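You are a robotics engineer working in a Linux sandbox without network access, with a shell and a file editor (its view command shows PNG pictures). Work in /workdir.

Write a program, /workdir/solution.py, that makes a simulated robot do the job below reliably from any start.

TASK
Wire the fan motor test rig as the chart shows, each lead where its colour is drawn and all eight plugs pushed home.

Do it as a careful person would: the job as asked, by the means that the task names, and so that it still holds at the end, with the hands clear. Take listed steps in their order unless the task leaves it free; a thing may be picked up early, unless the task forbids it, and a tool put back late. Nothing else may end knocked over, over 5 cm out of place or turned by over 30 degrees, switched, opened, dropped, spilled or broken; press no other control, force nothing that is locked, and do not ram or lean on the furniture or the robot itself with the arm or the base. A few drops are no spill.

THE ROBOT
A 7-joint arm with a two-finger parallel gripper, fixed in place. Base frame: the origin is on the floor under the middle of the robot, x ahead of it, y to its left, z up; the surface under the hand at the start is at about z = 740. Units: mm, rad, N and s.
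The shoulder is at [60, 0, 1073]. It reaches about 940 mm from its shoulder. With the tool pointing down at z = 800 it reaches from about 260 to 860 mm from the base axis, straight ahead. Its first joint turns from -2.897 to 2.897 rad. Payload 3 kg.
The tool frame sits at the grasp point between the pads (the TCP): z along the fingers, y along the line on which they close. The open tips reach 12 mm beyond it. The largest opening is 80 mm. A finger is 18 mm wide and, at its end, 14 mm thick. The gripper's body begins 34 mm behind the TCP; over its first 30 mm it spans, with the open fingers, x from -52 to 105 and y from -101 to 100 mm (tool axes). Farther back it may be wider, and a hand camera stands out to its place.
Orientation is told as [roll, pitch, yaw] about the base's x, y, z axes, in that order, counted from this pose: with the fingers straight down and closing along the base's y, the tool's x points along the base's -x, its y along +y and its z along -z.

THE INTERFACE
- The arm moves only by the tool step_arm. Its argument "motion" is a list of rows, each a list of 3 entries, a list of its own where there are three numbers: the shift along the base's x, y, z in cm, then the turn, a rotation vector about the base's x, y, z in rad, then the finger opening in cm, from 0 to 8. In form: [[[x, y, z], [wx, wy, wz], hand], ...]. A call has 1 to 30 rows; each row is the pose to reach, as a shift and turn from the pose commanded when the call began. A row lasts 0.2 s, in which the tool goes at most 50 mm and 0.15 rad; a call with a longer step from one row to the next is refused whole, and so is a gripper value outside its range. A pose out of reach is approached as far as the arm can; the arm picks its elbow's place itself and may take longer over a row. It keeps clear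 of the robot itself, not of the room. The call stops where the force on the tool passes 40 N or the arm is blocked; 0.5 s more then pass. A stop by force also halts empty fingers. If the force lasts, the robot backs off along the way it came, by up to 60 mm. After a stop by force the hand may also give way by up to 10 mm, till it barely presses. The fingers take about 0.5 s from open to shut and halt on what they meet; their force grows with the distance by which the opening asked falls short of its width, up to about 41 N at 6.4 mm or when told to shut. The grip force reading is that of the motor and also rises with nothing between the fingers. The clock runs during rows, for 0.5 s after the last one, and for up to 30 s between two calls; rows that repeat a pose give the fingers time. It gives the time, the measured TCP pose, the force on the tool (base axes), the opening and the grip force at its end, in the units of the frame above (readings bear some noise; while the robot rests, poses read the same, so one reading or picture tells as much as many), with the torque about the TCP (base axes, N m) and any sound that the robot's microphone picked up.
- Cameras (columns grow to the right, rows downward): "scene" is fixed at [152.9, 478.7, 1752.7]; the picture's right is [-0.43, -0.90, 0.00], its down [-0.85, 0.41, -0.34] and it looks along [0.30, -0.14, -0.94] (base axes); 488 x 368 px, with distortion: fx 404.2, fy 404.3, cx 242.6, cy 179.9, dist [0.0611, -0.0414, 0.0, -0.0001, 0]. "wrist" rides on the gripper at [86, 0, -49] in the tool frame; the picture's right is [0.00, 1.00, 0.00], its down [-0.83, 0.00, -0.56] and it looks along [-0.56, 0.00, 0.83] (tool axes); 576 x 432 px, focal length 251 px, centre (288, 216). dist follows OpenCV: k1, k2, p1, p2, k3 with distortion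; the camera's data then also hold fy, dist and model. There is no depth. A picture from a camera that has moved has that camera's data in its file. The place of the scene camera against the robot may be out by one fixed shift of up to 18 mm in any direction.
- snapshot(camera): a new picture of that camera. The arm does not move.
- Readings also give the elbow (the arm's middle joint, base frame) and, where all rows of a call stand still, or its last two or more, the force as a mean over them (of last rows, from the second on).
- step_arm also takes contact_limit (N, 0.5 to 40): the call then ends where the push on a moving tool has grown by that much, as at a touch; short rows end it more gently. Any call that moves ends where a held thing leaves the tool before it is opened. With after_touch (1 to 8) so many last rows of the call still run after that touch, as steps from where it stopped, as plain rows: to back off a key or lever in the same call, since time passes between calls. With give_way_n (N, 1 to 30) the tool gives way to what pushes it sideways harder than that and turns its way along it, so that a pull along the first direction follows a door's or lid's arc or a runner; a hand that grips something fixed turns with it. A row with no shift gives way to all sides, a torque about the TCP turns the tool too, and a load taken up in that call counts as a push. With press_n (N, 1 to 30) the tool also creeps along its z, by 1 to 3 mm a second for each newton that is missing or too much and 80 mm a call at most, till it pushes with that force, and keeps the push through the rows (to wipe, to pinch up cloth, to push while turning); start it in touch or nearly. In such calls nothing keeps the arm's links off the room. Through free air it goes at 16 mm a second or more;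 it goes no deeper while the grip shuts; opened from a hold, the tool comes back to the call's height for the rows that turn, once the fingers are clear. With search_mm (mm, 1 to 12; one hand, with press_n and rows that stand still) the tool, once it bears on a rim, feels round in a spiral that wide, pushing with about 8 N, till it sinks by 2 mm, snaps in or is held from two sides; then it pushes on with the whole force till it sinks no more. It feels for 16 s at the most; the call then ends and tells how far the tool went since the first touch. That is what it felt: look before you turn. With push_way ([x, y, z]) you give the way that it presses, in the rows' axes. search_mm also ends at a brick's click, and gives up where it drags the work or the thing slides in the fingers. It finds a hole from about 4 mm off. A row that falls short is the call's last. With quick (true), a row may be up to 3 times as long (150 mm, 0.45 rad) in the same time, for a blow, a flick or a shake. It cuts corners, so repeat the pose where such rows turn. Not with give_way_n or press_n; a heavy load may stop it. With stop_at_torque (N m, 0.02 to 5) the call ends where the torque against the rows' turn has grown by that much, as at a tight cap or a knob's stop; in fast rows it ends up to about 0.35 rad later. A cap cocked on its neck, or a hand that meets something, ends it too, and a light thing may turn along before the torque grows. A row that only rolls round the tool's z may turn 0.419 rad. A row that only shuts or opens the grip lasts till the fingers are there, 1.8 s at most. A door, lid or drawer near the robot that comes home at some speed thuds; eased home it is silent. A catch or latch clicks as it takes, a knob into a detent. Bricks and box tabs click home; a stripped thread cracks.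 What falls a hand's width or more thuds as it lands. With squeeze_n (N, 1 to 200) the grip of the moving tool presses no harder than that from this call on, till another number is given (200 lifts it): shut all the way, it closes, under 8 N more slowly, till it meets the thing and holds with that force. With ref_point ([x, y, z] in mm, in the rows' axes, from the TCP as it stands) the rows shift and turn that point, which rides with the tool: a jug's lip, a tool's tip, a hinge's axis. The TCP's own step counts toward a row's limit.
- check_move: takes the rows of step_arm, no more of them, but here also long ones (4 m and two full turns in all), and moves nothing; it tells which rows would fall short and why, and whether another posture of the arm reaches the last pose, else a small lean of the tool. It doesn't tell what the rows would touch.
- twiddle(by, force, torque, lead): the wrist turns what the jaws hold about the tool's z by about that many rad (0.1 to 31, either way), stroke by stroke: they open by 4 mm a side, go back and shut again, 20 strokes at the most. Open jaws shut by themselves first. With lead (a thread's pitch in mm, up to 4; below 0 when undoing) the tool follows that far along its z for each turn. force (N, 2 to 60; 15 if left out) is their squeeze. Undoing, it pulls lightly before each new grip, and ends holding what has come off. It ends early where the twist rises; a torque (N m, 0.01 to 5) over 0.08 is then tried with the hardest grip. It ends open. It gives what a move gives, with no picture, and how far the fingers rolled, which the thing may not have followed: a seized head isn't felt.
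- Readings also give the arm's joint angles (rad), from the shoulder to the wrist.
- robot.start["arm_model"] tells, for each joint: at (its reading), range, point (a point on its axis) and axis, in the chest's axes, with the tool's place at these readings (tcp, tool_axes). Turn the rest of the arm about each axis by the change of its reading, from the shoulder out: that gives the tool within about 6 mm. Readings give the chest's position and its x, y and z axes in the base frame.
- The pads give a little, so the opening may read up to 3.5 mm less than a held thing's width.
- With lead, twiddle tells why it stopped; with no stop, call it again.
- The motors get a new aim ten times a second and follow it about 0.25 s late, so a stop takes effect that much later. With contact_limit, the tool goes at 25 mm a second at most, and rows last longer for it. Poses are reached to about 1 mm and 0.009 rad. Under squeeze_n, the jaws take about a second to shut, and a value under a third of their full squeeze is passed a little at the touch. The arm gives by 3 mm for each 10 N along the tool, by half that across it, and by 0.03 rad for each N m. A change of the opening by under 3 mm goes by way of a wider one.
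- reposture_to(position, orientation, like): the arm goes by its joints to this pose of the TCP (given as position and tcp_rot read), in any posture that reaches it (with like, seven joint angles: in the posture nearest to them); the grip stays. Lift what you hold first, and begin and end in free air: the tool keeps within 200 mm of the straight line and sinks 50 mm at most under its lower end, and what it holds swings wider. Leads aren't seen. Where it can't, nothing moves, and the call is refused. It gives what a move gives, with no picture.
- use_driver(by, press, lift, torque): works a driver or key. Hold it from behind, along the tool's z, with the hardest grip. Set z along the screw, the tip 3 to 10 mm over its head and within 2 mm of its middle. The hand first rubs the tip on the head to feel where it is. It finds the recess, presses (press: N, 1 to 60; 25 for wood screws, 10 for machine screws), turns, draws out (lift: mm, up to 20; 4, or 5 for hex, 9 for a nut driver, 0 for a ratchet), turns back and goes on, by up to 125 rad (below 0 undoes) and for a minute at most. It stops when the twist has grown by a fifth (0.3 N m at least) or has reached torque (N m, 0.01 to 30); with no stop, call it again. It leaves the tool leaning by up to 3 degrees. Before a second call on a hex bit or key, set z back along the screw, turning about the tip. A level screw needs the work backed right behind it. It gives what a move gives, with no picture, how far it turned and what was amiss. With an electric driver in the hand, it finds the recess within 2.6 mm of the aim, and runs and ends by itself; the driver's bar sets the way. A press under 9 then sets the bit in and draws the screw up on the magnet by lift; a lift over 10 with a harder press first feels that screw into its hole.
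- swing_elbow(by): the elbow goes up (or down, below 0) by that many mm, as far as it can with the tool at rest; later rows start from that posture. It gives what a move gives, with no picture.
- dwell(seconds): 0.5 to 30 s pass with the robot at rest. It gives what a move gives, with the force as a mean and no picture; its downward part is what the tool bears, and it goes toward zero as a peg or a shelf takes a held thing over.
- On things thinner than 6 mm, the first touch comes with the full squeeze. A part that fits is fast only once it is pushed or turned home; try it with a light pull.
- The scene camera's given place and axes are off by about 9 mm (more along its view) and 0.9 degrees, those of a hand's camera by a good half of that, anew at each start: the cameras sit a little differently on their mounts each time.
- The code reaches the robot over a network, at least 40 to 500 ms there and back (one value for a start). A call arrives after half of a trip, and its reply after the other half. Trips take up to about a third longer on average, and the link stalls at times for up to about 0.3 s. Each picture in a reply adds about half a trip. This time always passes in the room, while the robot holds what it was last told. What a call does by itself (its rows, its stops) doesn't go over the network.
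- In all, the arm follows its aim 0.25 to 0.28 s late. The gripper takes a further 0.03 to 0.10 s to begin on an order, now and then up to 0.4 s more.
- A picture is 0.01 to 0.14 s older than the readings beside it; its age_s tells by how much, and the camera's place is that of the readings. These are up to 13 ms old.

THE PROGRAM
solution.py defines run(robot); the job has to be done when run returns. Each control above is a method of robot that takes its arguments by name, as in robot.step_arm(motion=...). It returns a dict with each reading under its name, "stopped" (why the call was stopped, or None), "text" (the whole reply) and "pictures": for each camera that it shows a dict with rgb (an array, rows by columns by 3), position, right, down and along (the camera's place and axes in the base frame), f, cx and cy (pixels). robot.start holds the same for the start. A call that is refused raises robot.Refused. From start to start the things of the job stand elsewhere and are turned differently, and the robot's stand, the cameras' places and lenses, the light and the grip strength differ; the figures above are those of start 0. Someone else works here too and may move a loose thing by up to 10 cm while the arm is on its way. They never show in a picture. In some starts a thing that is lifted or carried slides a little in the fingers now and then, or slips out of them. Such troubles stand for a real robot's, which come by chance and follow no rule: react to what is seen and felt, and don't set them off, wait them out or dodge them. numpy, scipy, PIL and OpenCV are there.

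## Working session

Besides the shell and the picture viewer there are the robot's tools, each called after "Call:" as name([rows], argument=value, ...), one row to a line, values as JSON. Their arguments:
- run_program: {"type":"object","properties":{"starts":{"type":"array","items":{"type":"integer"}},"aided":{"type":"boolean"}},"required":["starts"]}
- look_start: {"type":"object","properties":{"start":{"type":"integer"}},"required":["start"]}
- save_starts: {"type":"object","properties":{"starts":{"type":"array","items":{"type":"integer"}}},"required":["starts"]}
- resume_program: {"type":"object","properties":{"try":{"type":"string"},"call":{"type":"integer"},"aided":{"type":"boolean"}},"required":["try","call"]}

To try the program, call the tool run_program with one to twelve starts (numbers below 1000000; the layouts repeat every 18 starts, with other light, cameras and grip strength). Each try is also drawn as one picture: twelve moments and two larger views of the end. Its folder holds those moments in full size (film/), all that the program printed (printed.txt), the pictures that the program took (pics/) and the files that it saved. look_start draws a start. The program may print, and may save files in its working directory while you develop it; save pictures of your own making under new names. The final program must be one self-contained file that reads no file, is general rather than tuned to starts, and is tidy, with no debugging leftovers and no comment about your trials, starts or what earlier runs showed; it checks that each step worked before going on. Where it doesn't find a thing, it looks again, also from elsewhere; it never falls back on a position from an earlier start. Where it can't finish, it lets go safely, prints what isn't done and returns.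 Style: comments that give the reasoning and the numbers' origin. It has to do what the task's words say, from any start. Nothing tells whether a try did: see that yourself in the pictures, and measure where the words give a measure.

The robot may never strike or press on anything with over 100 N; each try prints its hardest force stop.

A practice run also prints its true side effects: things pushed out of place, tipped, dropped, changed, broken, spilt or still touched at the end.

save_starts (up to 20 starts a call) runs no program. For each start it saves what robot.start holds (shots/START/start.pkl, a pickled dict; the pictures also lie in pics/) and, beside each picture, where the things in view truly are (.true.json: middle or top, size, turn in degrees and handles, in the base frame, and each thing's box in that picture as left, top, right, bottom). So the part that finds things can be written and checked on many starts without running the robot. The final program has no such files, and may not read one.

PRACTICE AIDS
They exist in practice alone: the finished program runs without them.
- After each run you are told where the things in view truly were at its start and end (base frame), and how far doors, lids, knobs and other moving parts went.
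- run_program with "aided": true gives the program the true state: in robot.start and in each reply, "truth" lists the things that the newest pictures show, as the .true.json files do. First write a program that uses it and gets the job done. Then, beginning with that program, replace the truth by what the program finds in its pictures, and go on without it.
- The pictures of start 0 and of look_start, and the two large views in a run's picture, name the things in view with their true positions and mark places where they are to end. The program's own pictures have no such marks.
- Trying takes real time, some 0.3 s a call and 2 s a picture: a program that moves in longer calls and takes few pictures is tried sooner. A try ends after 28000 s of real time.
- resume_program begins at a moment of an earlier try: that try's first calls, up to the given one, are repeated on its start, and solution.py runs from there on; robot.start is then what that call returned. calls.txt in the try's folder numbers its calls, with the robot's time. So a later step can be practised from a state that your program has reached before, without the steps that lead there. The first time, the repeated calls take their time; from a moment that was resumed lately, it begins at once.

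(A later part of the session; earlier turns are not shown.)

```bash
cd /workdir; cat src/h_plan.py src/g_room.py
```

```text
PLUG_OPENING, CABLE_OPENING = 28.0, 16.0   # some 6 mm of play on either side
SOCKETS = MARKS[:len(SOCKET_Y)]
BERTH_X = -170.0                           # a finger's span from the rail, and well short of the table's edge
PIN = np.array([1.0, 0.0, 0.0])
PIN_DOWN = np.array([[0.0, 1.0, 0.0], [0.0, 0.0, -1.0], [-1.0, 0.0, 0.0]])


def make_hold(down, slant, place, lift):
    """The tool's pose in the frame of a plug that it holds by two sides.

    The fingers point to the face "down", at the angle "slant" to the pin (above 0 with the
    camera on the pin's side). The TCP is "place" along the plug and "lift" off its axis."""
    x, z = np.sin(slant) * PIN - np.cos(slant) * down, np.cos(slant) * PIN + np.sin(slant) * down
    return place * PIN - lift * down * np.copysign(1, slant), np.column_stack([x, np.cross(z, x), z])


def slant_of(hold):
    return np.arctan2(hold[1][0, 0], hold[1][0, 2])


def make_holds():
    """All holds worth trying, as arrays of place, axes, cost and kind (face and slant)."""
    pad, holds = lattice(np.arange(-8.5, 9), [0], np.arange(-8.5, 12)), []
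    kinds = product(range(4), np.radians([0, 15, 30, 45, 55, 90, 135, 160, -15, -30, -45, -60, -68, -76, -100, -135, -160]))
    for (kind, (face, slant)), place, lift in product(enumerate(kinds), (-14, -12, -10, -8.5, -5, -2, 2, 6),
                                                      (0, 3, 5, 6.2, 7.5, 8.8, 10.2)):
        p, R = make_hold(turn(face * np.pi / 2 * PIN)[:, 2], slant, place, lift)
        covered = posed(pad, p, R)
        area = (np.abs(covered) < HALF).all(1).sum()
        to_sleeve = np.hypot(covered[:, 0] - SLEEVE_X, covered[:, 2]).min() if face % 2 == 0 else np.inf
        # The gripper's body begins 34 mm behind the TCP; the pin has to stay clear of it.
        behind = (p - (HALF[0] + PIN_LENGTH) * PIN) @ R[:, 2]
        if area >= 90 and to_sleeve > 5.5 and behind < 31 and (place < 0 or abs(slant) > 2):
            holds.append((p, R, ramp(area, 220, 60) + 0.2 * ramp(to_sleeve, 8, 5), kind))
    return [np.array(column) for column in zip(*holds)]


HOLD_P, HOLD_R, HOLD_COST, HOLD_KIND = make_holds()
# Beyond these slants, the hand's body or its camera meets the rig before the plug is home.
SLANTS_TO_INSERT = np.radians([-77, 56])


def carried(centres, frames, hold):
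    """The tool's poses that put a plug, held thus, at these poses."""
    return centres + (frames @ hold[0][..., None])[..., 0], frames @ hold[1]


def cheapest(steps):
    return min((step for step in steps if step and step.cost < np.inf), key=lambda step: step.cost, default=None)


def charged(step, charge, **more):
    return step and SimpleNamespace(**{**vars(step), "cost": step.cost + charge, **more})


class Planner:
    """Rates grasps and places in the scene as last seen. A cost of 1 is a fair risk."""

    def __init__(self, arm, scene, wiring, failures, detours):
        self.arm, self.scene, self.wiring, self.failures, self.detours = arm, scene, wiring, failures, detours
        self.firm, self.soft = scene.firm(), scene.soft()

    def free_sockets(self, colour):
        return [socket for socket in self.wiring[colour] if socket not in self.scene.seated]

    def heading(self, p, R):
        return self.arm.angles(p, R)[0]

    def pose_cost(self, p, R, opening, firm):
        """Infinite where the hand would hit something or can't reach."""
        fingers, body = firm.clearance(p, R, opening)
        strain = np.maximum(self.arm.strain(p, R), self.arm.strain(p + 60 * UP, R))
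        pressed = -self.soft.above(posed(BODY, p, R)).min(-1)
        tight = firm.above(posed(finger_points(opening), p, R), wide=True).min(-1) < -2
        cost = strain + 0.5 * ramp(body, 15, 4) + 0.5 * ramp(pressed, 0, 30) + 0.6 * tight
        return np.where((fingers > 0.8) & (body > 4) & (strain < 1), cost, np.inf)

    def failed_here(self, p, R):
        """A charge for each earlier failure with much the same pose."""
        return sum(ramp(np.linalg.norm(p - q, axis=-1), 40, 10) * (0.3 + ramp((R * S).sum((-1, -2)), 2.6, 2.95))
                   for q, S in self.failures)

    # ----- steps that take hold of a plug

    def grasps(self, plug, firm):
        """The best grasp of each kind. A plug that is rolled may end up held by two edges."""
        level = (np.arctan2(plug.R[2, 2], plug.R[2, 1]) + np.pi / 4) % (np.pi / 2) - np.pi / 4
        rolls = [-0.42, -0.21, 0, 0.21, 0.42] if abs(plug.axis[2]) > 0.7 else np.unique([0, level / 2, level])
        hold, roll = lattice(np.arange(len(HOLD_P)), rolls).T
        hold = hold.astype(int)
        p, R = carried(plug.centre, plug.R @ turn(np.outer(roll, PIN)), (HOLD_P[hold], HOLD_R[hold]))
        fit = (R[:, 2, 2] < -0.6) & (np.abs(R[:, 2, 1]) < 0.35)
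        fit[fit] = firm.above(posed(finger_points(PLUG_OPENING)[::4], p[fit], R[fit])).min(-1) > 0
        if not fit.any():
            return []
        p, R, hold, roll = p[fit], R[fit], hold[fit], roll[fit]
        cables = sum(self.soft.brushed(posed(finger_points(opening), p, R)) for opening in (0, PLUG_OPENING))
        cost = (HOLD_COST[hold] + 0.7 * ramp(np.abs(roll), 0, 0.5) + 4 * cables + self.failed_here(p, R)
                + self.pose_cost(p, R, PLUG_OPENING, firm) + 1.5 * ramp(np.abs(self.arm.forearm_roll(p, R)), 0.8, 1.8)
                + 0.5 * ramp(plug.quality, 0.55, 0.45))
        order = np.argsort(cost)
        return [SimpleNamespace(cost=cost[k], colour=plug.colour, plug=plug, at=plug.centre,
                                p=p[k], R=R[k], hold=(HOLD_P[hold[k]], HOLD_R[hold[k]]))
                for k in order[np.unique(HOLD_KIND[hold[order]], return_index=True)[1]] if cost[k] < np.inf]

    def seats(self, hold, socket, firm, heading):
        """Poses of the tool with the plug home in this socket, the best first."""
        frames = yawed(np.radians(np.arange(0, 360, 6))) @ PIN_DOWN
        p, R = carried(SOCKETS[socket] + HALF[0] * UP, frames, hold)
        # The cable should leave towards the front, not across a socket that is still free, and
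        # be twisted little. A leaning hand has most room if it comes straight from the front.
        ways = frames[:, :, 1]
        cost = (self.pose_cost(p, R, PLUG_OPENING, firm) + 0.5 * (1 + ways[:, 0])
                + 0.3 * np.abs(self.heading(p, R) - heading) + np.hypot(R[:, 0, 2], R[:, 1, 2]) - R[:, 0, 2])
        for other in set(range(len(SOCKETS))) - {socket, *self.scene.seated}:
            apart = SOCKETS[other] - SOCKETS[socket]
            cost += (np.linalg.norm(apart) < 60) * ramp(ways @ unit(apart) + 0.5 * ways[:, 0], 0.3, 1.0)
        return [SimpleNamespace(cost=cost[k], p=p[k], R=R[k], frame=frames[k])
                for k in np.argsort(cost) if cost[k] < np.inf]

    def socket_for(self, end):
        """The socket for a loose end: of two, the one on its side, or the one that isn't covered."""
        def cost(socket):
            # A taut lead would drag its other plug over the rail.
            return (2 * ramp(np.linalg.norm(end.other - SOCKETS[socket]), 0.75 * LEAD_LENGTH, LEAD_LENGTH)
                    + 0.5 * ((end.at[1] > end.other[1]) != (socket == min(self.wiring[end.colour])))
                    + self.scene.covered(socket, but=end.colour))
        return min(self.free_sockets(end.colour), key=cost)

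    def plug_steps(self, end):
        """What can be done by each grasp of an end's plug."""
        plug, socket, steps = end.plug, self.socket_for(end), []
        firm = self.scene.firm(but=plug)
        charge = ramp(plug.sure, 0.7, 0.2) + self.scene.covered(socket, but=plug.colour)
        for grasp in self.grasps(plug, firm):
            slant = slant_of(grasp.hold)
            steps.append(charged(grasp, self.detour(end) - 0.7 + 0.4 * ramp(abs(slant), 1.8, 2.8), kind="lay_out", end=end))
            if SLANTS_TO_INSERT[0] < slant < SLANTS_TO_INSERT[1]:
                steps += [charged(grasp, charge + 0.4 * seat.cost + 0.25 * abs(slant), kind="connect", end=end, socket=socket)
                          for seat in self.seats(grasp.hold, socket, firm, self.heading(grasp.p, grasp.R))[:1]]
        return steps

    def detour(self, end):
        """The charge for a step that only brings a plug into the open; it grows while that doesn't help."""
        return 3.2 + 0.5 * self.detours[end.colour]

    def spot_cost(self, spots, end):
        """How fit places on the open table are for the plug at this end."""
        cost = np.abs(spots[:, 1] - 0.7 * SOCKET_Y[self.socket_for(end)] - 0.3 * end.at[1]) / 250
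        for plug in self.scene.loose:
            if plug is not end.plug:
                cost += 2 * ramp(np.linalg.norm(spots - plug.centre, axis=1), 110, 45)
        for name, points in self.scene.clouds.items():
            if name != end.colour and len(points):
                cost += 1.3 * ramp(cKDTree(points[:, :2]).query(spots[:, :2])[0], 45, 12)
        # A slack lead coils up over its plug; a taut one drags its other end, or pulls at a socket.
        stretch = np.linalg.norm(spots - end.other, axis=1) / LEAD_LENGTH
        anchored = len(self.free_sockets(end.colour)) == 1
        return cost + ramp(stretch, 0.6, 0.25) + ramp(stretch, 0.7, 0.9) * (10 if anchored else 1)

    def berths(self, step):
        """Poses of the tool that lay the held plug on the open table, where it is easy to take."""
        y, heading, pitch = lattice(np.arange(-340, 341, 20), np.radians(np.arange(0, 360, 15)),
                                    np.radians([-25, 0, 25, 45])).T
        R = tool_axes(heading, pitch)
        frames = R @ step.hold[1].T
        pins, spots = frames[:, :, 0], np.column_stack([np.full(len(y), BERTH_X), y, np.zeros(len(y))])
        p = carried(spots - np.outer((frames[:, 2] @ PLUG_POINTS.T).min(1), UP), frames, step.hold)[0]
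        p[:, 2] = np.maximum(p[:, 2], 16)
        # It is taken again with the camera on the tail's side; the cable may turn it a little first.
        again = np.max([self.arm.strain(spots, tool_axes(np.arctan2(pins[:, 1], pins[:, 0]) + spring, -0.3))
                        for spring in (-0.4, 0.4)], 0)
        cost = (self.spot_cost(spots, step.end) + 2 * np.minimum(again, 1) + 2 * np.abs(pins[:, 2] + 0.15)
                + 0.3 * np.abs(self.heading(p, R) - self.heading(step.p, step.R)) + 0.4 * np.abs(pitch)
                + self.pose_cost(p + 4 * UP, R, PLUG_OPENING, self.firm) + self.failed_here(p, R)
                + 1.5 * ramp(np.abs(self.arm.forearm_roll(p, R)), 0.8, 1.8))
        return [SimpleNamespace(cost=cost[k], p=p[k], R=R[k]) for k in np.argsort(cost) if cost[k] < np.inf]

    # ----- steps that take hold of a cable

    def loose_ends(self, colour):
        """Each loose end of a lead: where it is last seen, how much cable may be hidden
        beyond that, where the other end is, and its plug if that has been made out."""
        plugs = [plug for plug in self.scene.all_plugs() if plug.colour == colour and plug.known]
        cable = Cable(self.scene.clouds[colour], plugs)
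        if not plugs and not len(cable.beads):
            return []
        outlets = [plug.outlet for plug in plugs] or [cable.one_end()]
        along, (point, way), length = cable.trace(*outlets)
        if len(plugs) == 2:
            length += np.linalg.norm(point - outlets[1][0])
            hidden = 0
        else:
            outlets.append((point, -way))
            hidden = np.clip((LEAD_LENGTH - length) * (1 if plugs else 0.6), 15, 170)
        ends = []
        for k, plug in enumerate((plugs + [None, None])[:2]):
            if plug not in self.scene.seated.values() and (plug or length):
                ends.append(SimpleNamespace(colour=colour, cable=cable, plug=plug, at=outlets[k][0],
                                            other=outlets[1 - k][0], hidden=0 if plug else hidden,
                                            along=np.abs(along - k * length)))
        return ends

    def fetch(self, end, near=None):
        """The best way to lift an end out by its cable and lay it on the open table."""
        cable, hang = end.cable, end.along + end.hidden
        usable = (hang > 22) & (hang < LEAD_LENGTH - 90) & (cable.girth < 3.2)
        if near is not None:
            usable &= np.linalg.norm(cable.beads - near, axis=1) < 45
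        if not usable.any():
            return None
        bead, turned, pitch = lattice(np.flatnonzero(usable), np.radians([-25, 0, 25, 155, 180, 205]),
                                      np.radians([0, 25])).T
        bead = bead.astype(int)
        at, way, hang = cable.beads[bead], cable.ways[bead], hang[bead]
        at[:, 2] = np.maximum(at[:, 2], ground(at) + 2)
        R = tool_axes(np.arctan2(way[:, 1], way[:, 0]) + turned, pitch)
        # The cable should lie 10 mm above the fingertips, as far as what is under them allows.
        p = at - 2 * R[:, :, 2]
        fingers, body = self.firm.clearance(p, R, CABLE_OPENING)
        rise = np.maximum(np.maximum(0.9 - fingers, 4.1 - body), 0)
        p = p + rise[:, None] * UP
        strangers = self.scene.soft([colour for colour in COLOURS if colour != end.colour])
        cost = (0.8 * ramp(rise, 5, 9) + np.where(rise > 10.5, np.inf, 0) + np.abs(hang - 60) / 120
                + np.abs(np.sin(turned)) + 0.7 * pitch + ramp(cable.girth[bead], 2.2, 3.2) + way[:, 2] ** 2
                + 2 * cable.crowded(end.along)[bead] + 8 * strangers.brushed(posed(finger_points(0), p, R))
                + 3 * self.soft.brushed(posed(finger_points(CABLE_OPENING + 2), p, R))
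                + self.pose_cost(p, R, CABLE_OPENING, self.firm) + self.failed_here(p, R))
        k = np.argmin(cost)
        step = SimpleNamespace(cost=cost[k], kind="fetch", colour=end.colour, end=end, at=at[k], p=p[k], R=R[k],
                               hang=hang[k])
        # The first 70 mm of cable are stiff enough to keep the plug off to one side. What is
        # longer dangles, so the hand then comes down on a slant, towards the other end.
        aside = ((end.plug.centre if end.plug else end.at) - step.at) * [1, 1, 0] * ramp(step.hang, 170, 70)
        aside *= min(1, 55 / (np.linalg.norm(aside) + 1))
        x, y, side = lattice([BERTH_X], np.arange(-340, 341, 20), [-1, 1]).T
        spots = np.column_stack([x, y, np.zeros(len(x))])
        rests = spots - aside + np.outer(side, [0, max(step.hang - 70, 0), 0])
        cost = self.spot_cost(spots, end) + 0.6 * (side * (end.other[1] - y) < 0) + 5 * ramp(np.abs(rests[:, 1]), 330, 370)
        step.spot, step.rest = spots[np.argmin(cost)] - aside, rests[np.argmin(cost)]
        return step

    # ----- choosing

    def step_for(self, end, near=None):
        """The best step for one loose end."""
        step = cheapest(self.plug_steps(end)) if end.plug else None
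        if not step or step.cost > self.detour(end):
            # Fetching doesn't turn a plug, so it is of little use to one that is in the open already.
            in_the_open = ramp(end.plug.centre[0], -120, -140) * ramp(end.plug.centre[0], -240, -220) if step else 0
            step = cheapest([step, charged(self.fetch(end, near), self.detour(end) + 1.2 * in_the_open)])
        # The lead on top goes first, or it would be dragged along. A plug that stands on its pin
        # falls as soon as a lead near it is moved, and one at the table's edge may go over.
        standing = step and step.kind == "connect" and end.plug.axis[2] < -0.9
        return charged(step, 1.0 * self.scene.buried(end.colour, end.cable.beads[end.along < 280])
                       - 1.0 * bool(standing) - 1.0 * ramp(end.at[0], -225, -265))

    def choose(self, like=None):
        """The next step; or, after a closer look, the best one for the same end."""
        steps = []
        for colour in [like.colour] if like else COLOURS:
            ends = self.loose_ends(colour) if self.free_sockets(colour) else []
            if like:
                ends = sorted(ends, key=lambda end: np.linalg.norm(end.at - like.end.at))[:1]
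            steps += [self.step_for(end, like and like.at) for end in ends]
        return cheapest(steps)
def lattice(*axes):
    return np.stack(np.meshgrid(*axes, indexing="ij"), -1).reshape(-1, len(axes))


def finger_points(opening):
    """Points on both fingers, in the tool's frame."""
    xs = np.linspace(-9, 9, 5)
    one = np.vstack([lattice(xs, np.linspace(0, 14, 4), [12, 5, -2, -9]), lattice(xs[::2], [10, 20], [-19]),
                     lattice(xs[::2], [12, 25], [-28])]) + [0, opening / 2, 0]
    return np.vstack([one, one * [1, -1, 1]])


def body_points():
    """Points on the gripper's body, its camera and the wrist, in the tool's frame.

    The spans are the task's; the corners were found by touching the table at a slant."""
    ys, ring = np.linspace(-101, 101, 21), np.linspace(0, 2 * np.pi, 24, endpoint=False)
    section = [(x, -34) for x in np.linspace(-32, 32, 7)]
    section += [(-43, -40), (-53, -46), (-53, -65), (-53, -90), (32, -50), (32, -70), (32, -90)]
    camera = [(70, -48), (80, -42), (93, -46), (100, -52), (105, -59), (114, -70), (112, -88), (70, -75), (50, -90)]
    return np.array([(x, y, z) for x, z in section for y in ys]
                    + [(x, y, z) for x, z in camera for y in (-17, -6, 6, 17)]
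                    + [(60 * np.cos(a), 60 * np.sin(a), z) for a in ring for z in (-110, -140, -180, -230, -290)])


BODY = body_points()
PLUG_POINTS = np.vstack([lattice(np.linspace(-17, 17, 18), np.linspace(-7, 7, 8), [-7, 7]),
                         lattice(np.linspace(-17, 17, 18), [-7, 7], np.linspace(-7, 7, 8)),
                         lattice([-17, 17], np.linspace(-7, 7, 8), np.linspace(-7, 7, 8)),
                         lattice(np.linspace(17, 35, 10), [-1, 1], [-1, 1]),
                         lattice([SLEEVE_X - 2, SLEEVE_X + 2], np.linspace(7, 16, 6), [-2, 2])])


def posed(points, p, R):
    """Points of the tool's frame, at one pose or at many."""
    return points @ np.swapaxes(R, -1, -2) + p[..., None, :]


class Relief:
    """A map of how high things stand. The hand comes down and goes up straight, so it
    is free wherever all its points are above this map."""

    LOW, SIZE = np.array([-440.0, -600.0]), (420, 620)

    def __init__(self, points=np.zeros((0, 3)), floor=None):
        self.map = np.zeros(self.SIZE, "f4") if floor is None else floor.map.copy()
        np.maximum.at(self.map, self.cells(points), points[:, 2])
        self.wide = cv2.dilate(self.map, np.ones((7, 7), "u1"))
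        self.near = cv2.dilate(self.map, cv2.getStructuringElement(cv2.MORPH_CROSS, (3, 3)))

    def cells(self, points):
        index = np.clip(np.round((points[..., :2] - self.LOW) / CELL), 0, np.array(self.SIZE) - 1).astype(int)
        return index[..., 0], index[..., 1]

    def above(self, points, wide=False):
        """How far points are above it, allowing 2 mm to the sides, or 6 if wide."""
        return points[..., 2] - (self.wide if wide else self.near)[self.cells(points)]

    def brushed(self, points):
        """The share of the points that are in or under something."""
        cells = self.cells(points)
        return (ramp(self.map[cells] - points[..., 2], -1.5, 1.5) * (self.map[cells] > 0)).mean(-1)

    def clearance(self, p, R, opening):
        """The room under the fingers and under the rest of the hand."""
        return (self.above(posed(finger_points(opening), p, R)).min(-1),
                self.above(posed(BODY, p, R), wide=True).min(-1))


def fixed_relief():
    """The rig, with a berth round what may not be touched: switch, motor, chart and wall."""
    points = lattice(*(low + CELL * np.arange(n) for low, n in zip(Relief.LOW, Relief.SIZE)), [0.0])
    x, y = points[:, 0], points[:, 1]
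    points[:, 2] = np.max([ground(points),
                           85 * (np.hypot(x - 70, y - 233) < 22),
                           100 * (np.hypot(x - 69, y + 76) < 34), 125 * (np.hypot(x - 69, y + 76) < 14),
                           # The chart leans back from just behind the boxes, wherever it stands.
                           np.clip(2.5 * (x - 100), 0, 330) * (np.abs(y) < 340),
                           1000 * ((y < TABLE_Y[0] + 2) | (x > TABLE_X[1] - 5))], 0)
    return Relief(points)


FIXED = fixed_relief()


class Scene:
    """What has been seen of the leads."""

    def __init__(self):
        self.clouds = {colour: np.zeros((0, 3)) for colour in COLOURS}
        self.loose, self.seated = [], {}

    def update(self, views, low, high):
        """Replace what is known between two corners with what these views show there."""
        def within(points, rim=0):
            return ((points[..., :2] >= np.add(low[:2], rim)) & (points[..., :2] < np.add(high[:2], -rim))).all(-1)

        for colour, points in carve(views, low, high).items():
            self.clouds[colour] = np.vstack([self.clouds[colour][~within(self.clouds[colour])], points])
            for plug in self.seated.values():
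                points = points[~plug.holds(points, 8.0)]
            # A plug that the border cuts is better known from before.
            found = [plug for plug in find_plugs(colour, points, views) if within(plug.centre, 12)]
            found += [plug for plug in self.plugs(colour) if not within(plug.centre, 12)
                      and not any(np.linalg.norm(plug.centre - other.centre) < 15 for other in found)]
            left = 2 - sum(plug.colour == colour for plug in self.seated.values())
            self.loose = [plug for plug in self.loose if plug.colour != colour] + found[:left]

    def unseen(self, views, y_low, y_high):
        """The sockets between these limits in which the views don't show the plug that should be there."""
        def votes(plug):
            near = [view for view in views if abs(view.t[1] - plug.centre[1]) < 200]
            return votes_for(near, plug.colour, plug.at(np.linspace(-11, 9, 6)[None], 0, 0)).mean() if near else 1

        return [socket for socket, plug in self.seated.items() if y_low < plug.centre[1] < y_high and votes(plug) < -0.15]

    def plugs(self, colour):
        return [plug for plug in self.loose if plug.colour == colour]

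    def all_plugs(self):
        return [*self.loose, *self.seated.values()]

    def covered(self, socket, but=None):
        """Whether a cable lies where a plug in this socket would stand."""
        off = np.vstack([points for colour, points in self.clouds.items() if colour != but]) - MARKS[socket]
        return ((np.hypot(off[:, 0], off[:, 1]) < HALF[1]) & (off[:, 2] > 0) & (off[:, 2] < 40)).sum() > 4

    def buried(self, colour, beads):
        """Whether another loose lead lies across this one at any of these beads."""
        done = [plug.colour for plug in self.seated.values()]
        others = [points for name, points in self.clouds.items() if name != colour and done.count(name) < 2]
        return (Relief(np.vstack([np.zeros((0, 3)), *others])).above(beads) < -3).sum() > 1

    def firm(self, but=None):
        """The relief of the rig and of the plugs that have been made out well."""
        plugs = [plug for plug in self.all_plugs() if plug is not but and plug.known]
        return Relief(np.vstack([np.zeros((0, 3))] + [plug.at(*PLUG_POINTS.T) for plug in plugs]), FIXED)

    def soft(self, colours=COLOURS):
        """The relief of the cables, without the excess that carving leaves round plugs."""
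        points = np.vstack([self.clouds[colour] for colour in colours])
        for plug in self.all_plugs():
            if plug.known:
                points = points[~plug.holds(points, 3.0) & ~plug.holds(points - 7 * UP, 1.0)]
        return Relief(points)
```

```bash
cd /workdir; cat src/a_base.py src/c_sight.py src/e_cable.py src/z_debug.py
```

```text
from collections import Counter
from itertools import product
from types import SimpleNamespace

import cv2
import numpy as np
from scipy import ndimage
from scipy.optimize import least_squares
from scipy.sparse import csgraph
from scipy.spatial import cKDTree
from scipy.spatial.transform import Rotation

UP = np.array([0.0, 0.0, 1.0])
TOOL_DOWN = np.diag([-1.0, 1.0, -1.0])     # the tool's axes at tcp_rot = 0
TABLE_Z = 740.0                            # from the task; refined with the rig


def unit(v):
    v = np.asarray(v, float)
    return v / (np.linalg.norm(v, axis=-1, keepdims=True) + 1e-12)


# The hand camera in the tool's frame, as the task gives it.
CAMERA_AT = np.array([86.0, 0.0, -49.0])
CAMERA_AXES = unit([[0, 1, 0], [-0.827, 0, -0.562], [-0.562, 0, 0.827]]).T


def turn(vector):
    return Rotation.from_rotvec(vector).as_matrix()


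def turn_of(matrix):
    return Rotation.from_matrix(matrix).as_rotvec()


def yawed(angle):
    return turn(np.multiply.outer(angle, UP))


def tool_axes(heading, pitch=0.0):
    """Tool axes; at heading 0 the camera is on the robot's side, and pitch > 0 lifts it."""
    return yawed(heading) @ turn(np.multiply.outer(pitch, [0, 1, 0])) @ TOOL_DOWN


class View:
    """A picture with its camera's pose (columns of R: right, down, along)."""

    def __init__(self, picture):
        self.rgb = np.ascontiguousarray(picture["rgb"][..., :3], np.uint8)
        axes = np.array([picture[k] for k in ("right", "down", "along")], float).T
        u, _, vt = np.linalg.svd(axes)
        self.told = (u @ vt, np.array(picture["position"], float))
        self.R, self.t = self.told
        # Pixel centres lie at half numbers in the given cx and cy.
        self.K = np.array([[picture["f"], 0, picture["cx"] - 0.5],
                           [0, picture.get("fy", picture["f"]), picture["cy"] - 0.5], [0, 0, 1]])
        if picture.get("dist") is not None:
            self.rgb = cv2.undistort(self.rgb, self.K, np.array(picture["dist"], float))
        self.size = self.rgb.shape[1::-1]

    def place(self, mount, rig):
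        """Apply the mount's error (turn, shift) and go into the rig's frame."""
        R, t = rig.R.T @ self.told[0], rig.R.T @ (self.told[1] - rig.t)
        self.R, self.t = R @ turn(mount[:3]), t + R @ mount[3:]
        # The told pose is steadier than the TCP's reading, so the tool is taken from it.
        self.tool_R = R @ CAMERA_AXES.T
        self.tool_p = t - self.tool_R @ CAMERA_AT
        return self

    def project(self, points):
        c = (np.asarray(points, float) - self.t) @ self.R @ self.K.T
        return c[..., :2] / np.maximum(c[..., 2:], 1e-3)

    def depth(self, points):
        return (np.asarray(points, float) - self.t) @ self.R[:, 2]

    def rays(self, pixels):
        pixels = np.asarray(pixels, float)
        xy = (pixels - self.K[:2, 2]) / self.K[[0, 1], [0, 1]]
        return np.concatenate([xy, np.ones_like(xy[..., :1])], -1) @ self.R.T

    def flatten(self, image, origin, col_step, row_step, size, border=0):
        """Resample an image of this view on a plane's grid (size: columns, rows)."""
        H = self.K @ self.R.T @ np.column_stack([col_step, row_step, origin - self.t])
        out = cv2.warpPerspective(image, H, size, flags=cv2.INTER_LINEAR | cv2.WARP_INVERSE_MAP,
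                                  borderValue=(border,) * 4)
        if min(H[2] @ [c, r, 1] for c in (0, size[0]) for r in (0, size[1])) < 1:
            behind = H[2, 0] * np.arange(size[0]) + H[2, 1] * np.arange(size[1])[:, None] + H[2, 2] < 1
            out[behind] = border
        return out


def ramp(value, low, high):
    """0 at low, 1 at high, straight between."""
    return np.clip((value - low) / (high - low), 0, 1)
# What stands fixed on the table, as boxes (x, y and z ranges) in the rig's frame.
TABLE_X, TABLE_Y = (-290.0, 330.0), (-468.0, 468.0)
SOLIDS = {"table": (TABLE_X, TABLE_Y, (-30.0, 0.0)),
          "rail": (RAIL_X, RAIL_Y, (0.0, RAIL_TOP)),
          **{name: (BOX_X, ys, (0.0, BOX_TOP)) for name, ys in BOX_Y.items()},
          "rotor": ((39.0, 99.0), (-106.0, -46.0), (BOX_TOP, 95.0))}
SURFACE = {name: i for i, name in enumerate(SOLIDS)}
COLOURS = ("red", "yellow", "blue", "black")
CELL = 2.0                                 # the grid for carving: half a cable's thickness


def ground(points):
    """The height of the fixed things under each point."""
    x, y = points[..., 0], points[..., 1]
    return np.max([top * ((x > x0) & (x < x1) & (y > y0) & (y < y1))
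                   for (x0, x1), (y0, y1), (_, top) in SOLIDS.values()], 0)


def cast(view):
    """For each pixel, the fixed surface that it shows (-1: none) and the point on it."""
    cols, rows = np.meshgrid(np.arange(view.size[0]), np.arange(view.size[1]))
    rays = view.rays(np.dstack([cols, rows])).astype("f4").transpose(2, 0, 1).copy()
    step = 1 / np.where(np.abs(rays) < 1e-6, np.float32(1e-6), rays)
    nearest, surface = np.full(cols.shape, 1e4, "f4"), np.full(cols.shape, -1, "i1")
    for index, box in enumerate(SOLIDS.values()):
        a, b = ((np.array(box)[:, k] - view.t).astype("f4")[:, None, None] * step for k in (0, 1))
        enter, leave = np.minimum(a, b).max(0), np.maximum(a, b).min(0)
        hit = (enter < leave) & (enter > 0) & (enter < nearest)
        nearest[hit], surface[hit] = enter[hit], index
    return surface, view.t.astype("f4")[:, None, None] + nearest * rays


def hand_mask(view, opening, rim=2.0):
    """Pixels that the fingers and the gripper's body cover, with a rim in mm."""
    # Sections through a finger (z, inner y, outer y), from its outline in pictures.
    sections = ((12 + rim, 0, 14), (-9, 0, 14), (-28, 10, 25), (-45, 10, 27))
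    blocks = [[(x, side * (opening / 2 + y), z) for z, inner, outer in pair
               for y in (inner - rim, outer + rim) for x in (-9 - rim, 9 + rim)]
              for pair in zip(sections, sections[1:]) for side in (-1, 1)]
    blocks.append([(x, y, z) for x in (-35, 25) for y in (-101, 101) for z in (-34, -44)])
    mask = np.zeros(view.size[::-1], np.uint8)
    for block in blocks:
        pixels = view.project(np.array(block) @ view.tool_R.T + view.tool_p)
        cv2.fillConvexPoly(mask, cv2.convexHull(np.round(pixels).astype(np.int32)), 1)
    return mask > 0


def shade(x, y):
    """How much darker (in log units) the table is near the rail, the boxes and the wall."""
    total = 0.3 * np.exp(-np.abs(y - TABLE_Y[0]) / 15)
    for name in ("rail", *BOX_Y):
        (x0, x1), (y0, y1), _ = SOLIDS[name]
        away = np.hypot(x - np.clip(x, x0, x1), y - np.clip(y, y0, y1))
        total = total + (0.6 * np.exp(-away / 13) if name == "rail" else 0.85 * np.exp(-away / 28))
    return total


def balanced(view, grey):
    """Log colours against the grey pixels: (redness, yellowness, brightness)."""
    light = np.log(cv2.GaussianBlur(view.rgb.astype("f4"), (0, 0), 0.6) + 4)
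    r, g, b = (light - np.median(light[grey], 0)).transpose(2, 0, 1)
    return r - g, g - b, (r + g + b) / 3


def grown(pixels, size=5):
    return cv2.dilate(pixels.astype("u1"), np.ones((size, size), "u1")) > 0


def dark_lines(view):
    """How much darker (in log units) each pixel is than both sides of a cable-wide line through it."""
    light = np.log(view.rgb.astype("f4").mean(-1) + 6)
    best = np.zeros_like(light)
    # A cable is 3 to 8 pixels wide, from the heights at which pictures are taken.
    for side, angle in product((3.5, 5.8), np.arange(8) * np.pi / 8):
        y, x = np.mgrid[-12:13, -12:13]
        cos, sin = np.cos(angle), np.sin(angle)
        line = np.exp(-0.5 * (((x * cos + y * sin) / 0.8) ** 2 + ((y * cos - x * sin) / 0.22) ** 2) / side ** 2)
        middle = cv2.filter2D(light, -1, (line / line.sum()).astype("f4"))
        beside = [cv2.warpAffine(middle, np.array([[1, 0, -k * sin], [0, 1, k * cos]]), view.size,
                                 borderMode=cv2.BORDER_REPLICATE) for k in (side, -side)]
        # The camera's sharpening draws a dark rim round whatever is bright.
        best = np.maximum(best, np.minimum(*beside) - middle - 0.12 * np.abs(beside[0] - beside[1]))
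    return best


def black_votes(view, surface, x, y, bright, chroma):
    """Votes for the black lead: on bright faces it is what is darker, elsewhere a thin dark line."""
    # The table is lit unevenly, so its own brightness is taken from a window wider than a plug.
    window = np.ones((int(45 * view.K[0, 0] / view.t[2]) // 2 * 2 + 1,) * 2, "u1")
    inner, shaded = ~grown((surface != SURFACE["table"]) | view.hand), shade(x, y)
    behind = cv2.dilate(np.where(inner, cv2.blur(bright, (3, 3)) + shaded, -3).astype("f4"), window)
    behind = cv2.erode(np.where(inner, behind, 3).astype("f4"), window)
    behind = np.minimum(behind, 0.5) - shaded
    faces = 2 * surface.astype("f4")
    for name, box in list(SOLIDS.items())[1:]:
        top = (view.floor > box[2][1] - 0.01) & (surface == SURFACE[name])
        faces += top
        for face in (top, ~top & (surface == SURFACE[name])):
            if (face & ~view.hand).any():
                behind[face] = np.median(bright[face & ~view.hand])
    behind[surface < 0] = 0
    plain = 1 - ramp(chroma, 0.25, 0.4)
    # Over the rail, a pixel that lacks the wood's colour is black too, however glossy.
    darker = behind - bright + 1.2 * np.maximum(0.33 - chroma, 0) * ~grown(surface != SURFACE["rail"], 7)
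    darker = darker * ramp(-bright, 0.2, 0.5) * plain
    # Closing fills the streaks of gloss and the bright ring on a plug's tail.
    darker = cv2.morphologyEx(darker.astype("f4"), cv2.MORPH_CLOSE, np.ones((window.shape[0] // 12 + 1,) * 2))
    votes = 2 * ramp(darker, 0.15, 0.8) - 1
    could_be = plain * ramp(-bright, 0.6, 1.0)
    dim = (grown(np.isin(surface, [SURFACE["meter"], SURFACE["rotor"]])) | (behind < -1.1)
           | (surface == SURFACE["table"]) & (shaded > 0.45))
    votes[dim] = -1
    # The rig's edges, the boxes' feet and lettering, the rotor and the dial's rim look like dark lines too.
    meter = surface == SURFACE["meter"]
    lined = ((cv2.morphologyEx(faces, cv2.MORPH_GRADIENT, np.ones((5, 5), "u1")) > 0) | (surface == SURFACE["rotor"])
             | (x > BOX_X[0] + 1) & (np.abs(y) < 300) & (view.floor < BOX_TOP - 1)
             | meter & ((view.floor < BOX_TOP - 1) | (x > 92) | (x > 15) & (np.abs(y - np.mean(BOX_Y["meter"])) > 42)))
    lines = np.where(lined, 0, 1.1 * ramp(dark_lines(view), 0.08, 0.22) - 0.1)
    return np.maximum(votes, could_be * (1 + lines) - 1)


def read_colours(view, opening):
    """Give the view, per pixel and lead colour, .tint (0 to about 1) and .votes (-1 to 1).

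    Against the grey table, (redness, yellowness) is about (1.25, 0.1) for the red
    lead, (0.2, 1.6) for the yellow, (-0.55, -0.75) for the blue, (0.25, 0.35) for
    the rail and (-0.2, -0.35) for the supply; the limits lie between these. The
    black lead is darker than the table by about 1.6."""
    surface, (x, y, view.floor) = cast(view)
    view.hand = hand_mask(view, opening)
    table = (surface == SURFACE["table"]) & ~view.hand
    red, yellow, bright = balanced(view, table if table.sum() > 2000 else ~view.hand)
    blue, chroma = -red - yellow, np.hypot(red, yellow)
    yellow = yellow * ramp(red, -0.1, 0) * ramp(yellow - red, -0.1, 0.2)
    view.tint = np.dstack([*np.clip([red, yellow, blue / 1.1], 0, 1), (-bright - chroma) / 1.3]).astype("f4")

    wood, supply = grown(surface == SURFACE["rail"], 7), grown(surface == SURFACE["supply"])
    votes = np.dstack([2 * ramp(red, 0.35, 0.75) - 1, 2 * ramp(yellow - 0.35 * wood, 0.15, 0.55) - 1,
                       np.where(supply, ramp(blue, 0.75, 1.0) - ramp(blue, 0.4, 0.2), 2 * ramp(blue, 0.3, 0.8) - 1),
                       black_votes(view, surface, x, y, bright, chroma)])
    # One lead may hide another; the floor and the sockets' rings have colours of their own.
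    votes = np.where((votes < 0) & (votes.max(-1, keepdims=True) > 0.3), 0.3 * votes, votes)
    rings = (np.abs(view.floor - BOX_TOP) < 0.1) & (np.abs(x) < RING_RADIUS + 2)
    rings[rings] = np.hypot(x[rings], np.abs(y[rings, None] - SOCKET_Y).min(1)) < RING_RADIUS + 2
    beyond = grown(surface < 0, 9)
    votes[beyond] = np.minimum(votes[beyond], 0)
    votes[rings] = np.minimum(votes[rings], [0, 1, 1, 0])
    votes[view.hand] = 0
    view.votes = votes.astype("f4")
    return view


def carve(views, low, high):
    """Points (a CELL apart, between two corners) that the views agree are of each colour."""
    xs, ys, zs = (np.arange(a, b, CELL) for a, b in zip(low, high))
    found = [[] for _ in COLOURS]
    for z in zs:
        yes = np.zeros((len(ys), len(xs), len(COLOURS)), "f4")
        net = yes.copy()
        for view in views:
            plane = (np.array([xs[0], ys[0], z]), [CELL, 0, 0], [0, CELL, 0], (len(xs), len(ys)))
            votes = view.flatten(view.votes, *plane)
            votes[view.flatten(view.floor, *plane) > z] = 0
            yes += np.maximum(votes, 0)
            net += votes
        # Two views fix a point; a vote against counts thrice, but less for black,
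        # whose gloss often looks grey.
        agreed = yes + (net - yes) * np.array([3, 3, 3, 1.7], "f4") > 1.6
        for k, points in enumerate(found):
            rows, cols = np.nonzero(agreed[..., k])
            points.append(np.column_stack([xs[cols], ys[rows], np.full(len(rows), z)]))
    clouds = {colour: np.concatenate(points) for colour, points in zip(COLOURS, found)}
    # Lettering, seams and the boxes' feet are dark too, but lie on the rig's faces.
    points = clouds["black"]
    flat = np.any([(np.linalg.norm(points - np.clip(points, *np.array(SOLIDS[name]).T), axis=1) < 2.5)
                   for name in (*BOX_Y, "rotor")], 0)
    x, y, z = points.T
    clouds["black"] = points[~flat & ((x < BOX_X[0]) | (z > 10) & (x < 80) | (np.abs(y) > RAIL_Y[1]))]
    return clouds
LEAD_LENGTH = 430.0                        # between the sleeves, traced in pictures


def piece_worth(start, first, end, last):
    """How well a piece of cable fits that leaves along one direction and arrives along another.

    Up to 10 mm count as seen, the rest as a gap. A bend of 10 mm radius, the sharpest
    that the leads take, cancels the gain; heights are less sure, so they count half."""
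    length = np.linalg.norm(end - start, axis=-1)
    a, b = ((x * [1, 1, 0.5]) for x in (unit(end - start) - first, last - unit(end - start)))
    bending = 250 * ((a + b) ** 2 + 2 * (a - b) ** 2).sum(-1) / (length + 10)
    return np.minimum(length, 10) - 0.35 * np.maximum(length - 10, 0) - bending


class Cable:
    """The middle line of one lead's carved points, as beads with their directions."""

    def __init__(self, points, plugs):
        for plug in plugs:
            points = points[~plug.holds(points, 3.0)]
        tree, rows = cKDTree(points), [np.zeros(7)]
        for seed in points[np.unique(np.floor(points / 4.0), axis=0, return_index=True)[1]]:
            for _ in range(2):
                near = points[tree.query_ball_point(seed, 9.0)]
                spread, axes = np.linalg.eigh(np.cov(near.T, bias=True))
                way, offset = axes[:, 2], near.mean(0) - seed
                seed = seed + offset - way * (offset @ way)
            if len(near) >= 6 and spread[2] > 6:
                rows.append([*seed, *way, np.sqrt(max(spread[0] + spread[1], 0))])
        rows = np.array(rows)[1:]
        rows = rows[np.unique(np.floor(rows[:, :3] / 4.0), axis=0, return_index=True)[1]]
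        self.apart = np.linalg.norm(rows[:, None, :3] - rows[:, :3], axis=-1)
        # Specks that are shorter than a finger is wide are noise.
        _, part = csgraph.connected_components(self.apart < 8)
        keep = np.isin(part, [k for k in np.unique(part) if self.apart[np.ix_(part == k, part == k)].max() > 18])
        rows, self.apart, self.part = rows[keep], self.apart[np.ix_(keep, keep)], part[keep]
        self.beads, self.ways, self.girth = rows[:, :3], rows[:, 3:6], rows[:, 6]

    def trace(self, start, goal=None):
        """Follow the cable from a (point, direction), straight on through its own crossings.

        A beam search for the smooth path that explains most beads. Gives the distance along
        it for each bead (infinite off the path), its last (point, direction) and its length."""
        count = len(self.beads)
        at, way = np.vstack([self.beads] * 2), np.vstack([self.ways, -self.ways])
        apart = np.tile(self.apart, (2, 2))
        worth = np.where((apart > 6) & (apart < 100), piece_worth(at[:, None], way[:, None], at, way), -np.inf)
        finish = np.zeros(2 * count) if goal is None else np.maximum(piece_worth(at, way, goal[0], -goal[1]), -50)
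        scores, lengths = piece_worth(*start, at, way), np.linalg.norm(at - start[0], axis=1)
        paths, used, best = np.arange(2 * count)[:, None], apart < 6, (-np.inf, [])
        while True:
            beam = np.argsort(-scores)[:40]
            beam = beam[(scores[beam] > -60) & (lengths[beam] < LEAD_LENGTH + 30)]
            if not len(beam):
                break
            scores, lengths, paths, used = scores[beam], lengths[beam], paths[beam], used[beam]
            total = scores + finish[paths[:, -1]]
            if total.max() > best[0]:
                best = (total.max(), paths[np.argmax(total)])
            onward = np.where(used, -np.inf, scores[:, None] + worth[paths[:, -1]])
            parent, node = onward.argmax(0), np.arange(2 * count)
            scores, lengths = onward[parent, node], lengths[parent] + apart[paths[parent, -1], node]
            paths, used = np.column_stack([paths[parent], node]), used[parent] | (apart < 6)
        path = best[1]
        if not len(path):
            return np.full(count, np.inf), start, 0.0
        along = np.cumsum(np.linalg.norm(np.diff(np.vstack([start[0], at[path]]), axis=0), axis=1))
        off = apart[path, :count]
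        return np.where(off.min(0) < 6, along[off.argmin(0)], np.inf), (at[path[-1]], way[path[-1]]), along[-1]

    def one_end(self):
        """An end of what is seen, as (point, direction into the cable), traced from the longest piece."""
        core = np.flatnonzero(self.part == np.argmax(np.bincount(self.part)))
        k = core[np.argmin(self.girth[core])]
        _, (point, way), _ = self.trace((self.beads[k], self.ways[k]))
        return point, -way

    def crowded(self, along):
        """For each bead, whether another strand would come between the fingers with it."""
        on = np.isfinite(along)
        off = self.beads[:, None] - self.beads[on]
        near = (np.hypot(off[..., 0], off[..., 1]) < 14) & (off[..., 2] < 12)
        return (near & (np.abs(along[:, None] - along[on]) > 50)).any(1)

import time as _time, pickle as _pickle, traceback as _tb
np.set_printoptions(precision=1, suppress=True, linewidth=200)
_T0=_time.time(); _LOG=[]; _J=[None]; _N=[0]; _TRUTH={}; _OUT=open('log.txt','w'); _RT={}
_BGR=dict(red=(40,40,255),yellow=(0,210,230),blue=(255,110,30),black=(0,0,0))
def _say(*a):
    j=_J[0]; print('[%d %.0fs]'%(_N[0],j.arm.reply.get('time',0) if j else 0),*a,file=_OUT,flush=True)
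class _Robot:
    def __init__(s,r): s._r=r; s.start=r.start; s.Refused=r.Refused
    def __getattr__(s,n):
        f=getattr(s._r,n)
        def g(**k):
            t=_time.time(); r=f(**k); _N[0]+=1; e=_RT.setdefault(n,[0,0]); e[0]+=1; e[1]+=_time.time()-t
            if r.get('truth'): _TRUTH['t']=r['truth']
            if n=='step_arm' and (r['stopped'] or 'heard' in r['text']) and 'press_n' not in k:
                _say('   stop:','CONTACT' if 'changed by as much' in (r['stopped'] or '') else (r['stopped'] or '')[:70],r.get('heard',''),'F',r['force'],'w',r['grip_width'])
            if n=='check_move' and 'would fall short' in r: _say('   check:',r['text'][:300].replace('\n',' '))
            return r
        return g
def _desc(s):
    if not s: return '-'
    arm=_J[0].arm
    h,t,_=arm.angles(s.p,s.R); o='%s %s c%.1f at%s h%d t%d'%(s.kind,s.colour,s.cost,np.round(s.at).astype(int),np.degrees(h),np.degrees(np.linalg.norm(t)))
    if s.kind!='fetch': o+=' a%d q%.2f s%.1f'%(round(np.degrees(slant_of(s.hold))),s.plug.quality,s.plug.sure)
    if s.kind=='connect': o+=' sock%d'%s.socket
    if s.kind=='fetch': o+=' hang%d(hid%d) end%s pz%.1f spot%s'%(s.hang,s.end.hidden,np.round(s.end.at).astype(int),s.p[2],s.spot[:2])
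    return o
def _true(colour):
    rig=_J[0].arm.rig
    return [((np.array(o['centre'])-[*rig.t[:2],740])@rig.R,o['tilt']) for o in _TRUTH.get('t',[]) if o['name'].startswith(colour) and 'plug' in o['name']]
def _err(plug):
    T=_true(plug.colour)
    if not T: return ''
    c,t=min(T,key=lambda x:np.linalg.norm(x[0]-plug.at(9,4.5,0)))
    return 'err%s dt%d'%(plug.at(9,4.5,0)-c,np.degrees(np.arccos(-plug.axis[2]))-t)
def _draw(j,step=None):
    im=np.full((460,950,3),235,'u1'); f=lambda p:tuple(int(x) for x in (475-p[1],155-p[0]))
    for n,b in SOLIDS.items():
        a=np.array(b).T; cv2.rectangle(im,f(a[0]),f(a[1]),(150,190,150),1)
    for y in SOCKET_Y: cv2.circle(im,f([0,y]),3,(150,190,150),1)
    for c,P in j.scene.clouds.items():
        P=P[np.argsort(P[:,2])]; k=np.minimum(P[:,2:]/130,.7); col=np.array(_BGR[c])*(1-k)+k*np.array((255,255,255) if c!='black' else (255,0,255))
        u,v=np.clip(475-P[:,1],0,948).astype(int),np.clip(155-P[:,0],0,458).astype(int)
        for a in (0,1):
            for b in (0,1): im[v+a,u+b]=col
    for p in j.scene.all_plugs():
        col=(0,160,0) if p.known else (160,160,160)
        cv2.line(im,f(p.at(-17,0,0)),f(p.tip),col,2); cv2.line(im,f(p.at(6,0,0)),f(p.at(6,16,0)),col,2)
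    if step:
        for sgn in (-1,1): cv2.line(im,f(step.p+step.R@[-9,sgn*12,5]),f(step.p+step.R@[9,sgn*12,5]),(255,0,255),3)
        to=step.spot if step.kind=='fetch' else SOCKETS[step.socket] if step.kind=='connect' else step.p
        cv2.arrowedLine(im,f(step.p),f(to),(255,0,255),1,tipLength=0.05)
        if step.kind=='fetch': cv2.line(im,f(to),f(step.rest),(255,0,255),1)
    cv2.putText(im,'%d %s'%(_N[0],step.kind if step else ''),(10,25),0,.8,(0,0,0),2)
    cv2.imwrite('plan%04d.png'%_N[0],im)
def _wrap(cls,name,before=None,after=None):
    f=getattr(cls,name)
    def g(s,*a,**k):
        if before: before(s,*a,**k)
        r=f(s,*a,**k)
        if after: after(s,r,*a,**k)
        return r
    setattr(cls,name,g)
_SUM=[]
def _state(j):
    return dict(rig=j.arm.rig.pose,mount=j.arm.mount,clouds={c:P.astype('i2') for c,P in j.scene.clouds.items()},failures=list(j.failures),detours=dict(j.detours),wiring=j.wiring,
      loose=[(p.colour,p.centre,p.R,p.quality,p.sure) for p in j.scene.loose],seated={k:(p.colour,p.centre,p.R,p.quality,p.sure) for k,p in j.scene.seated.items()})
def _b(s,step):
    _say('STEP',_desc(step),_err(step.plug) if step.kind!='fetch' else ''); _draw(s,step); _LOG.append(('state',_N[0],_state(s))); _SUM.append('%s%s'%(step.kind[0].upper(),step.colour[:3]))
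def _a(s,r,step):
    _say('  ->',r,'q',np.array(s.arm.reply['joint angles'])); _SUM[-1]+='' if r else '!%d'%_N[0]
for _n in ('fetch','lay_out','connect'): _wrap(Job,_n,_b,_a)
_wrap(Planner,'choose',None,lambda s,r,like=None:_say('rough' if like is None else 'fine ',_desc(r)) if like is None or r is None or np.linalg.norm(r.at-like.at)>55 else None)
_wrap(Job,'take',None,lambda s,r,step,*a:_say('  take',r,'w',s.arm.width,'off',s.arm.measured()[0]-step.p))
_wrap(Job,'unwind',lambda s:_say('  unwind',s.arm.p,np.array(s.arm.reply['joint angles'])))
_wrap(Job,'set_down',lambda s,*a:_say('  set_down',s.arm.p,'w',s.arm.width))
_wrap(Job,'sees',None,lambda s,r,*a:None if r else _say('  not seen'))
def _held(s,step):
    R=s.arm.R@step.hold[1].T; p=Plug(step.colour,s.arm.p-R@step.hold[0],R); T=_true(p.colour)
    if not T: return ''
    rig=s.arm.rig; o=min([o for o in _TRUTH['t'] if o['name'].startswith(p.colour) and 'plug' in o['name']],key=lambda o:np.linalg.norm((np.array(o['centre'])-[*rig.t[:2],740])@rig.R-p.centre))
    return '%s dt%d'%(np.round((p.at(9,4.5,0)-(np.array(o['centre'])-[*rig.t[:2],740])@rig.R)@R).astype(int),np.degrees(np.arccos(-p.axis[2]))-o['tilt'])
_ck=Job.check_hold
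def _h(s,step):
    h0=step.hold; r=_ck(s,step); h1=step.hold; step.hold=h0; e0=_held(s,step); step.hold=h1
    _say('  held',r,'w',s.arm.width,e0,'>',_held(s,step),'' if e0 else 'fix%s a%d'%(h1[0]-h0[0],np.degrees(slant_of(h1)-slant_of(h0))))
    _LOG.append(('held',_N[0],step.colour,h0,s.arm.width,_TRUTH.get('t'))); return r
Job.check_hold=_h
_wrap(Job,'insert',None,lambda s,r,step:_say('  insert',r))
_wrap(Job,'press_home',None,lambda s,r,k:_say('  HOME',k,r,_HH[0]))
_HH=[0]
_wrap(Job,'lay_plug',None,lambda s,r,step:_say('  laid',r,np.round(s.arm.p[:2]),'h%d'%np.degrees(s.arm.angles(s.arm.p,s.arm.R)[0])))
_wrap(Job,'carry_to',None,lambda s,r,places,f:_say('  carry_to FAILED',len(places)) if not r else _say('  seat h%d c%.1f'%(np.degrees(s.arm.angles(r.p,r.R)[0]),r.cost)) if hasattr(r,'frame') else None)
_wrap(Arm,'press',None,lambda s,r,f,**k:_say('  P%d z%.1f F%d'%(f,s.p[2],s.reply['force'][2]),s.reply.get('heard',''),np.round(s.reply.get('the tool went since the first touch',[])).astype(int) if k else ''))
def _g(s,r,*poses,**k):
    if k.get('contact_limit')==25: _HH[0]='%.1f F%d'%(s.measured()[0][2]-98.3,s.reply['force'][2])
    if not r and not s.reply['stopped']: _say('   short',s.p,'wanted',poses[-1][0] if poses else None,np.array(s.reply['joint angles']))
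_wrap(Arm,'go',None,_g)
_wrap(Arm,'picture',None,lambda s,r:_LOG.append(('pic',_N[0],s.width)))
_wrap(Scene,'update',None,lambda s,r,views,low,high:_LOG.append(('update',_N[0],len(views),low,high,_TRUTH.get('t'))))
_wrap(Job,'read_wiring',None,lambda s,r:_say('wiring',s.wiring))
_cal=calibrate
def calibrate(*a):
    r=_cal(*a); _say('agree',r[2]); return r
_init=Job.__init__
def _i(s,robot): _init(s,robot); _J[0]=s
Job.__init__=_i
_CAP=[99,99]
_pl=Job.look_closely
def _lc(s,p):
    if len(_SUM)>=_CAP[0] or sum('!' in x for x in _SUM)>=_CAP[1]: raise Stuck('cap')
    return _pl(s,p)
Job.look_closely=_lc
_run=run
def run(robot):
    try: _run(_Robot(robot))
    except Exception: print(_tb.format_exc()[-900:])
    j=_J[0]; _draw(j); _LOG.append(('state',_N[0],_state(j))); _pickle.dump(_LOG,open('log.pkl','wb'))
    _say(_RT,_time.process_time())
    print('seated',len(j.scene.seated),' '.join(_SUM),'| calls',_N[0],'sim %d real %d'%(j.arm.reply['time'],_time.time()-_T0))
```

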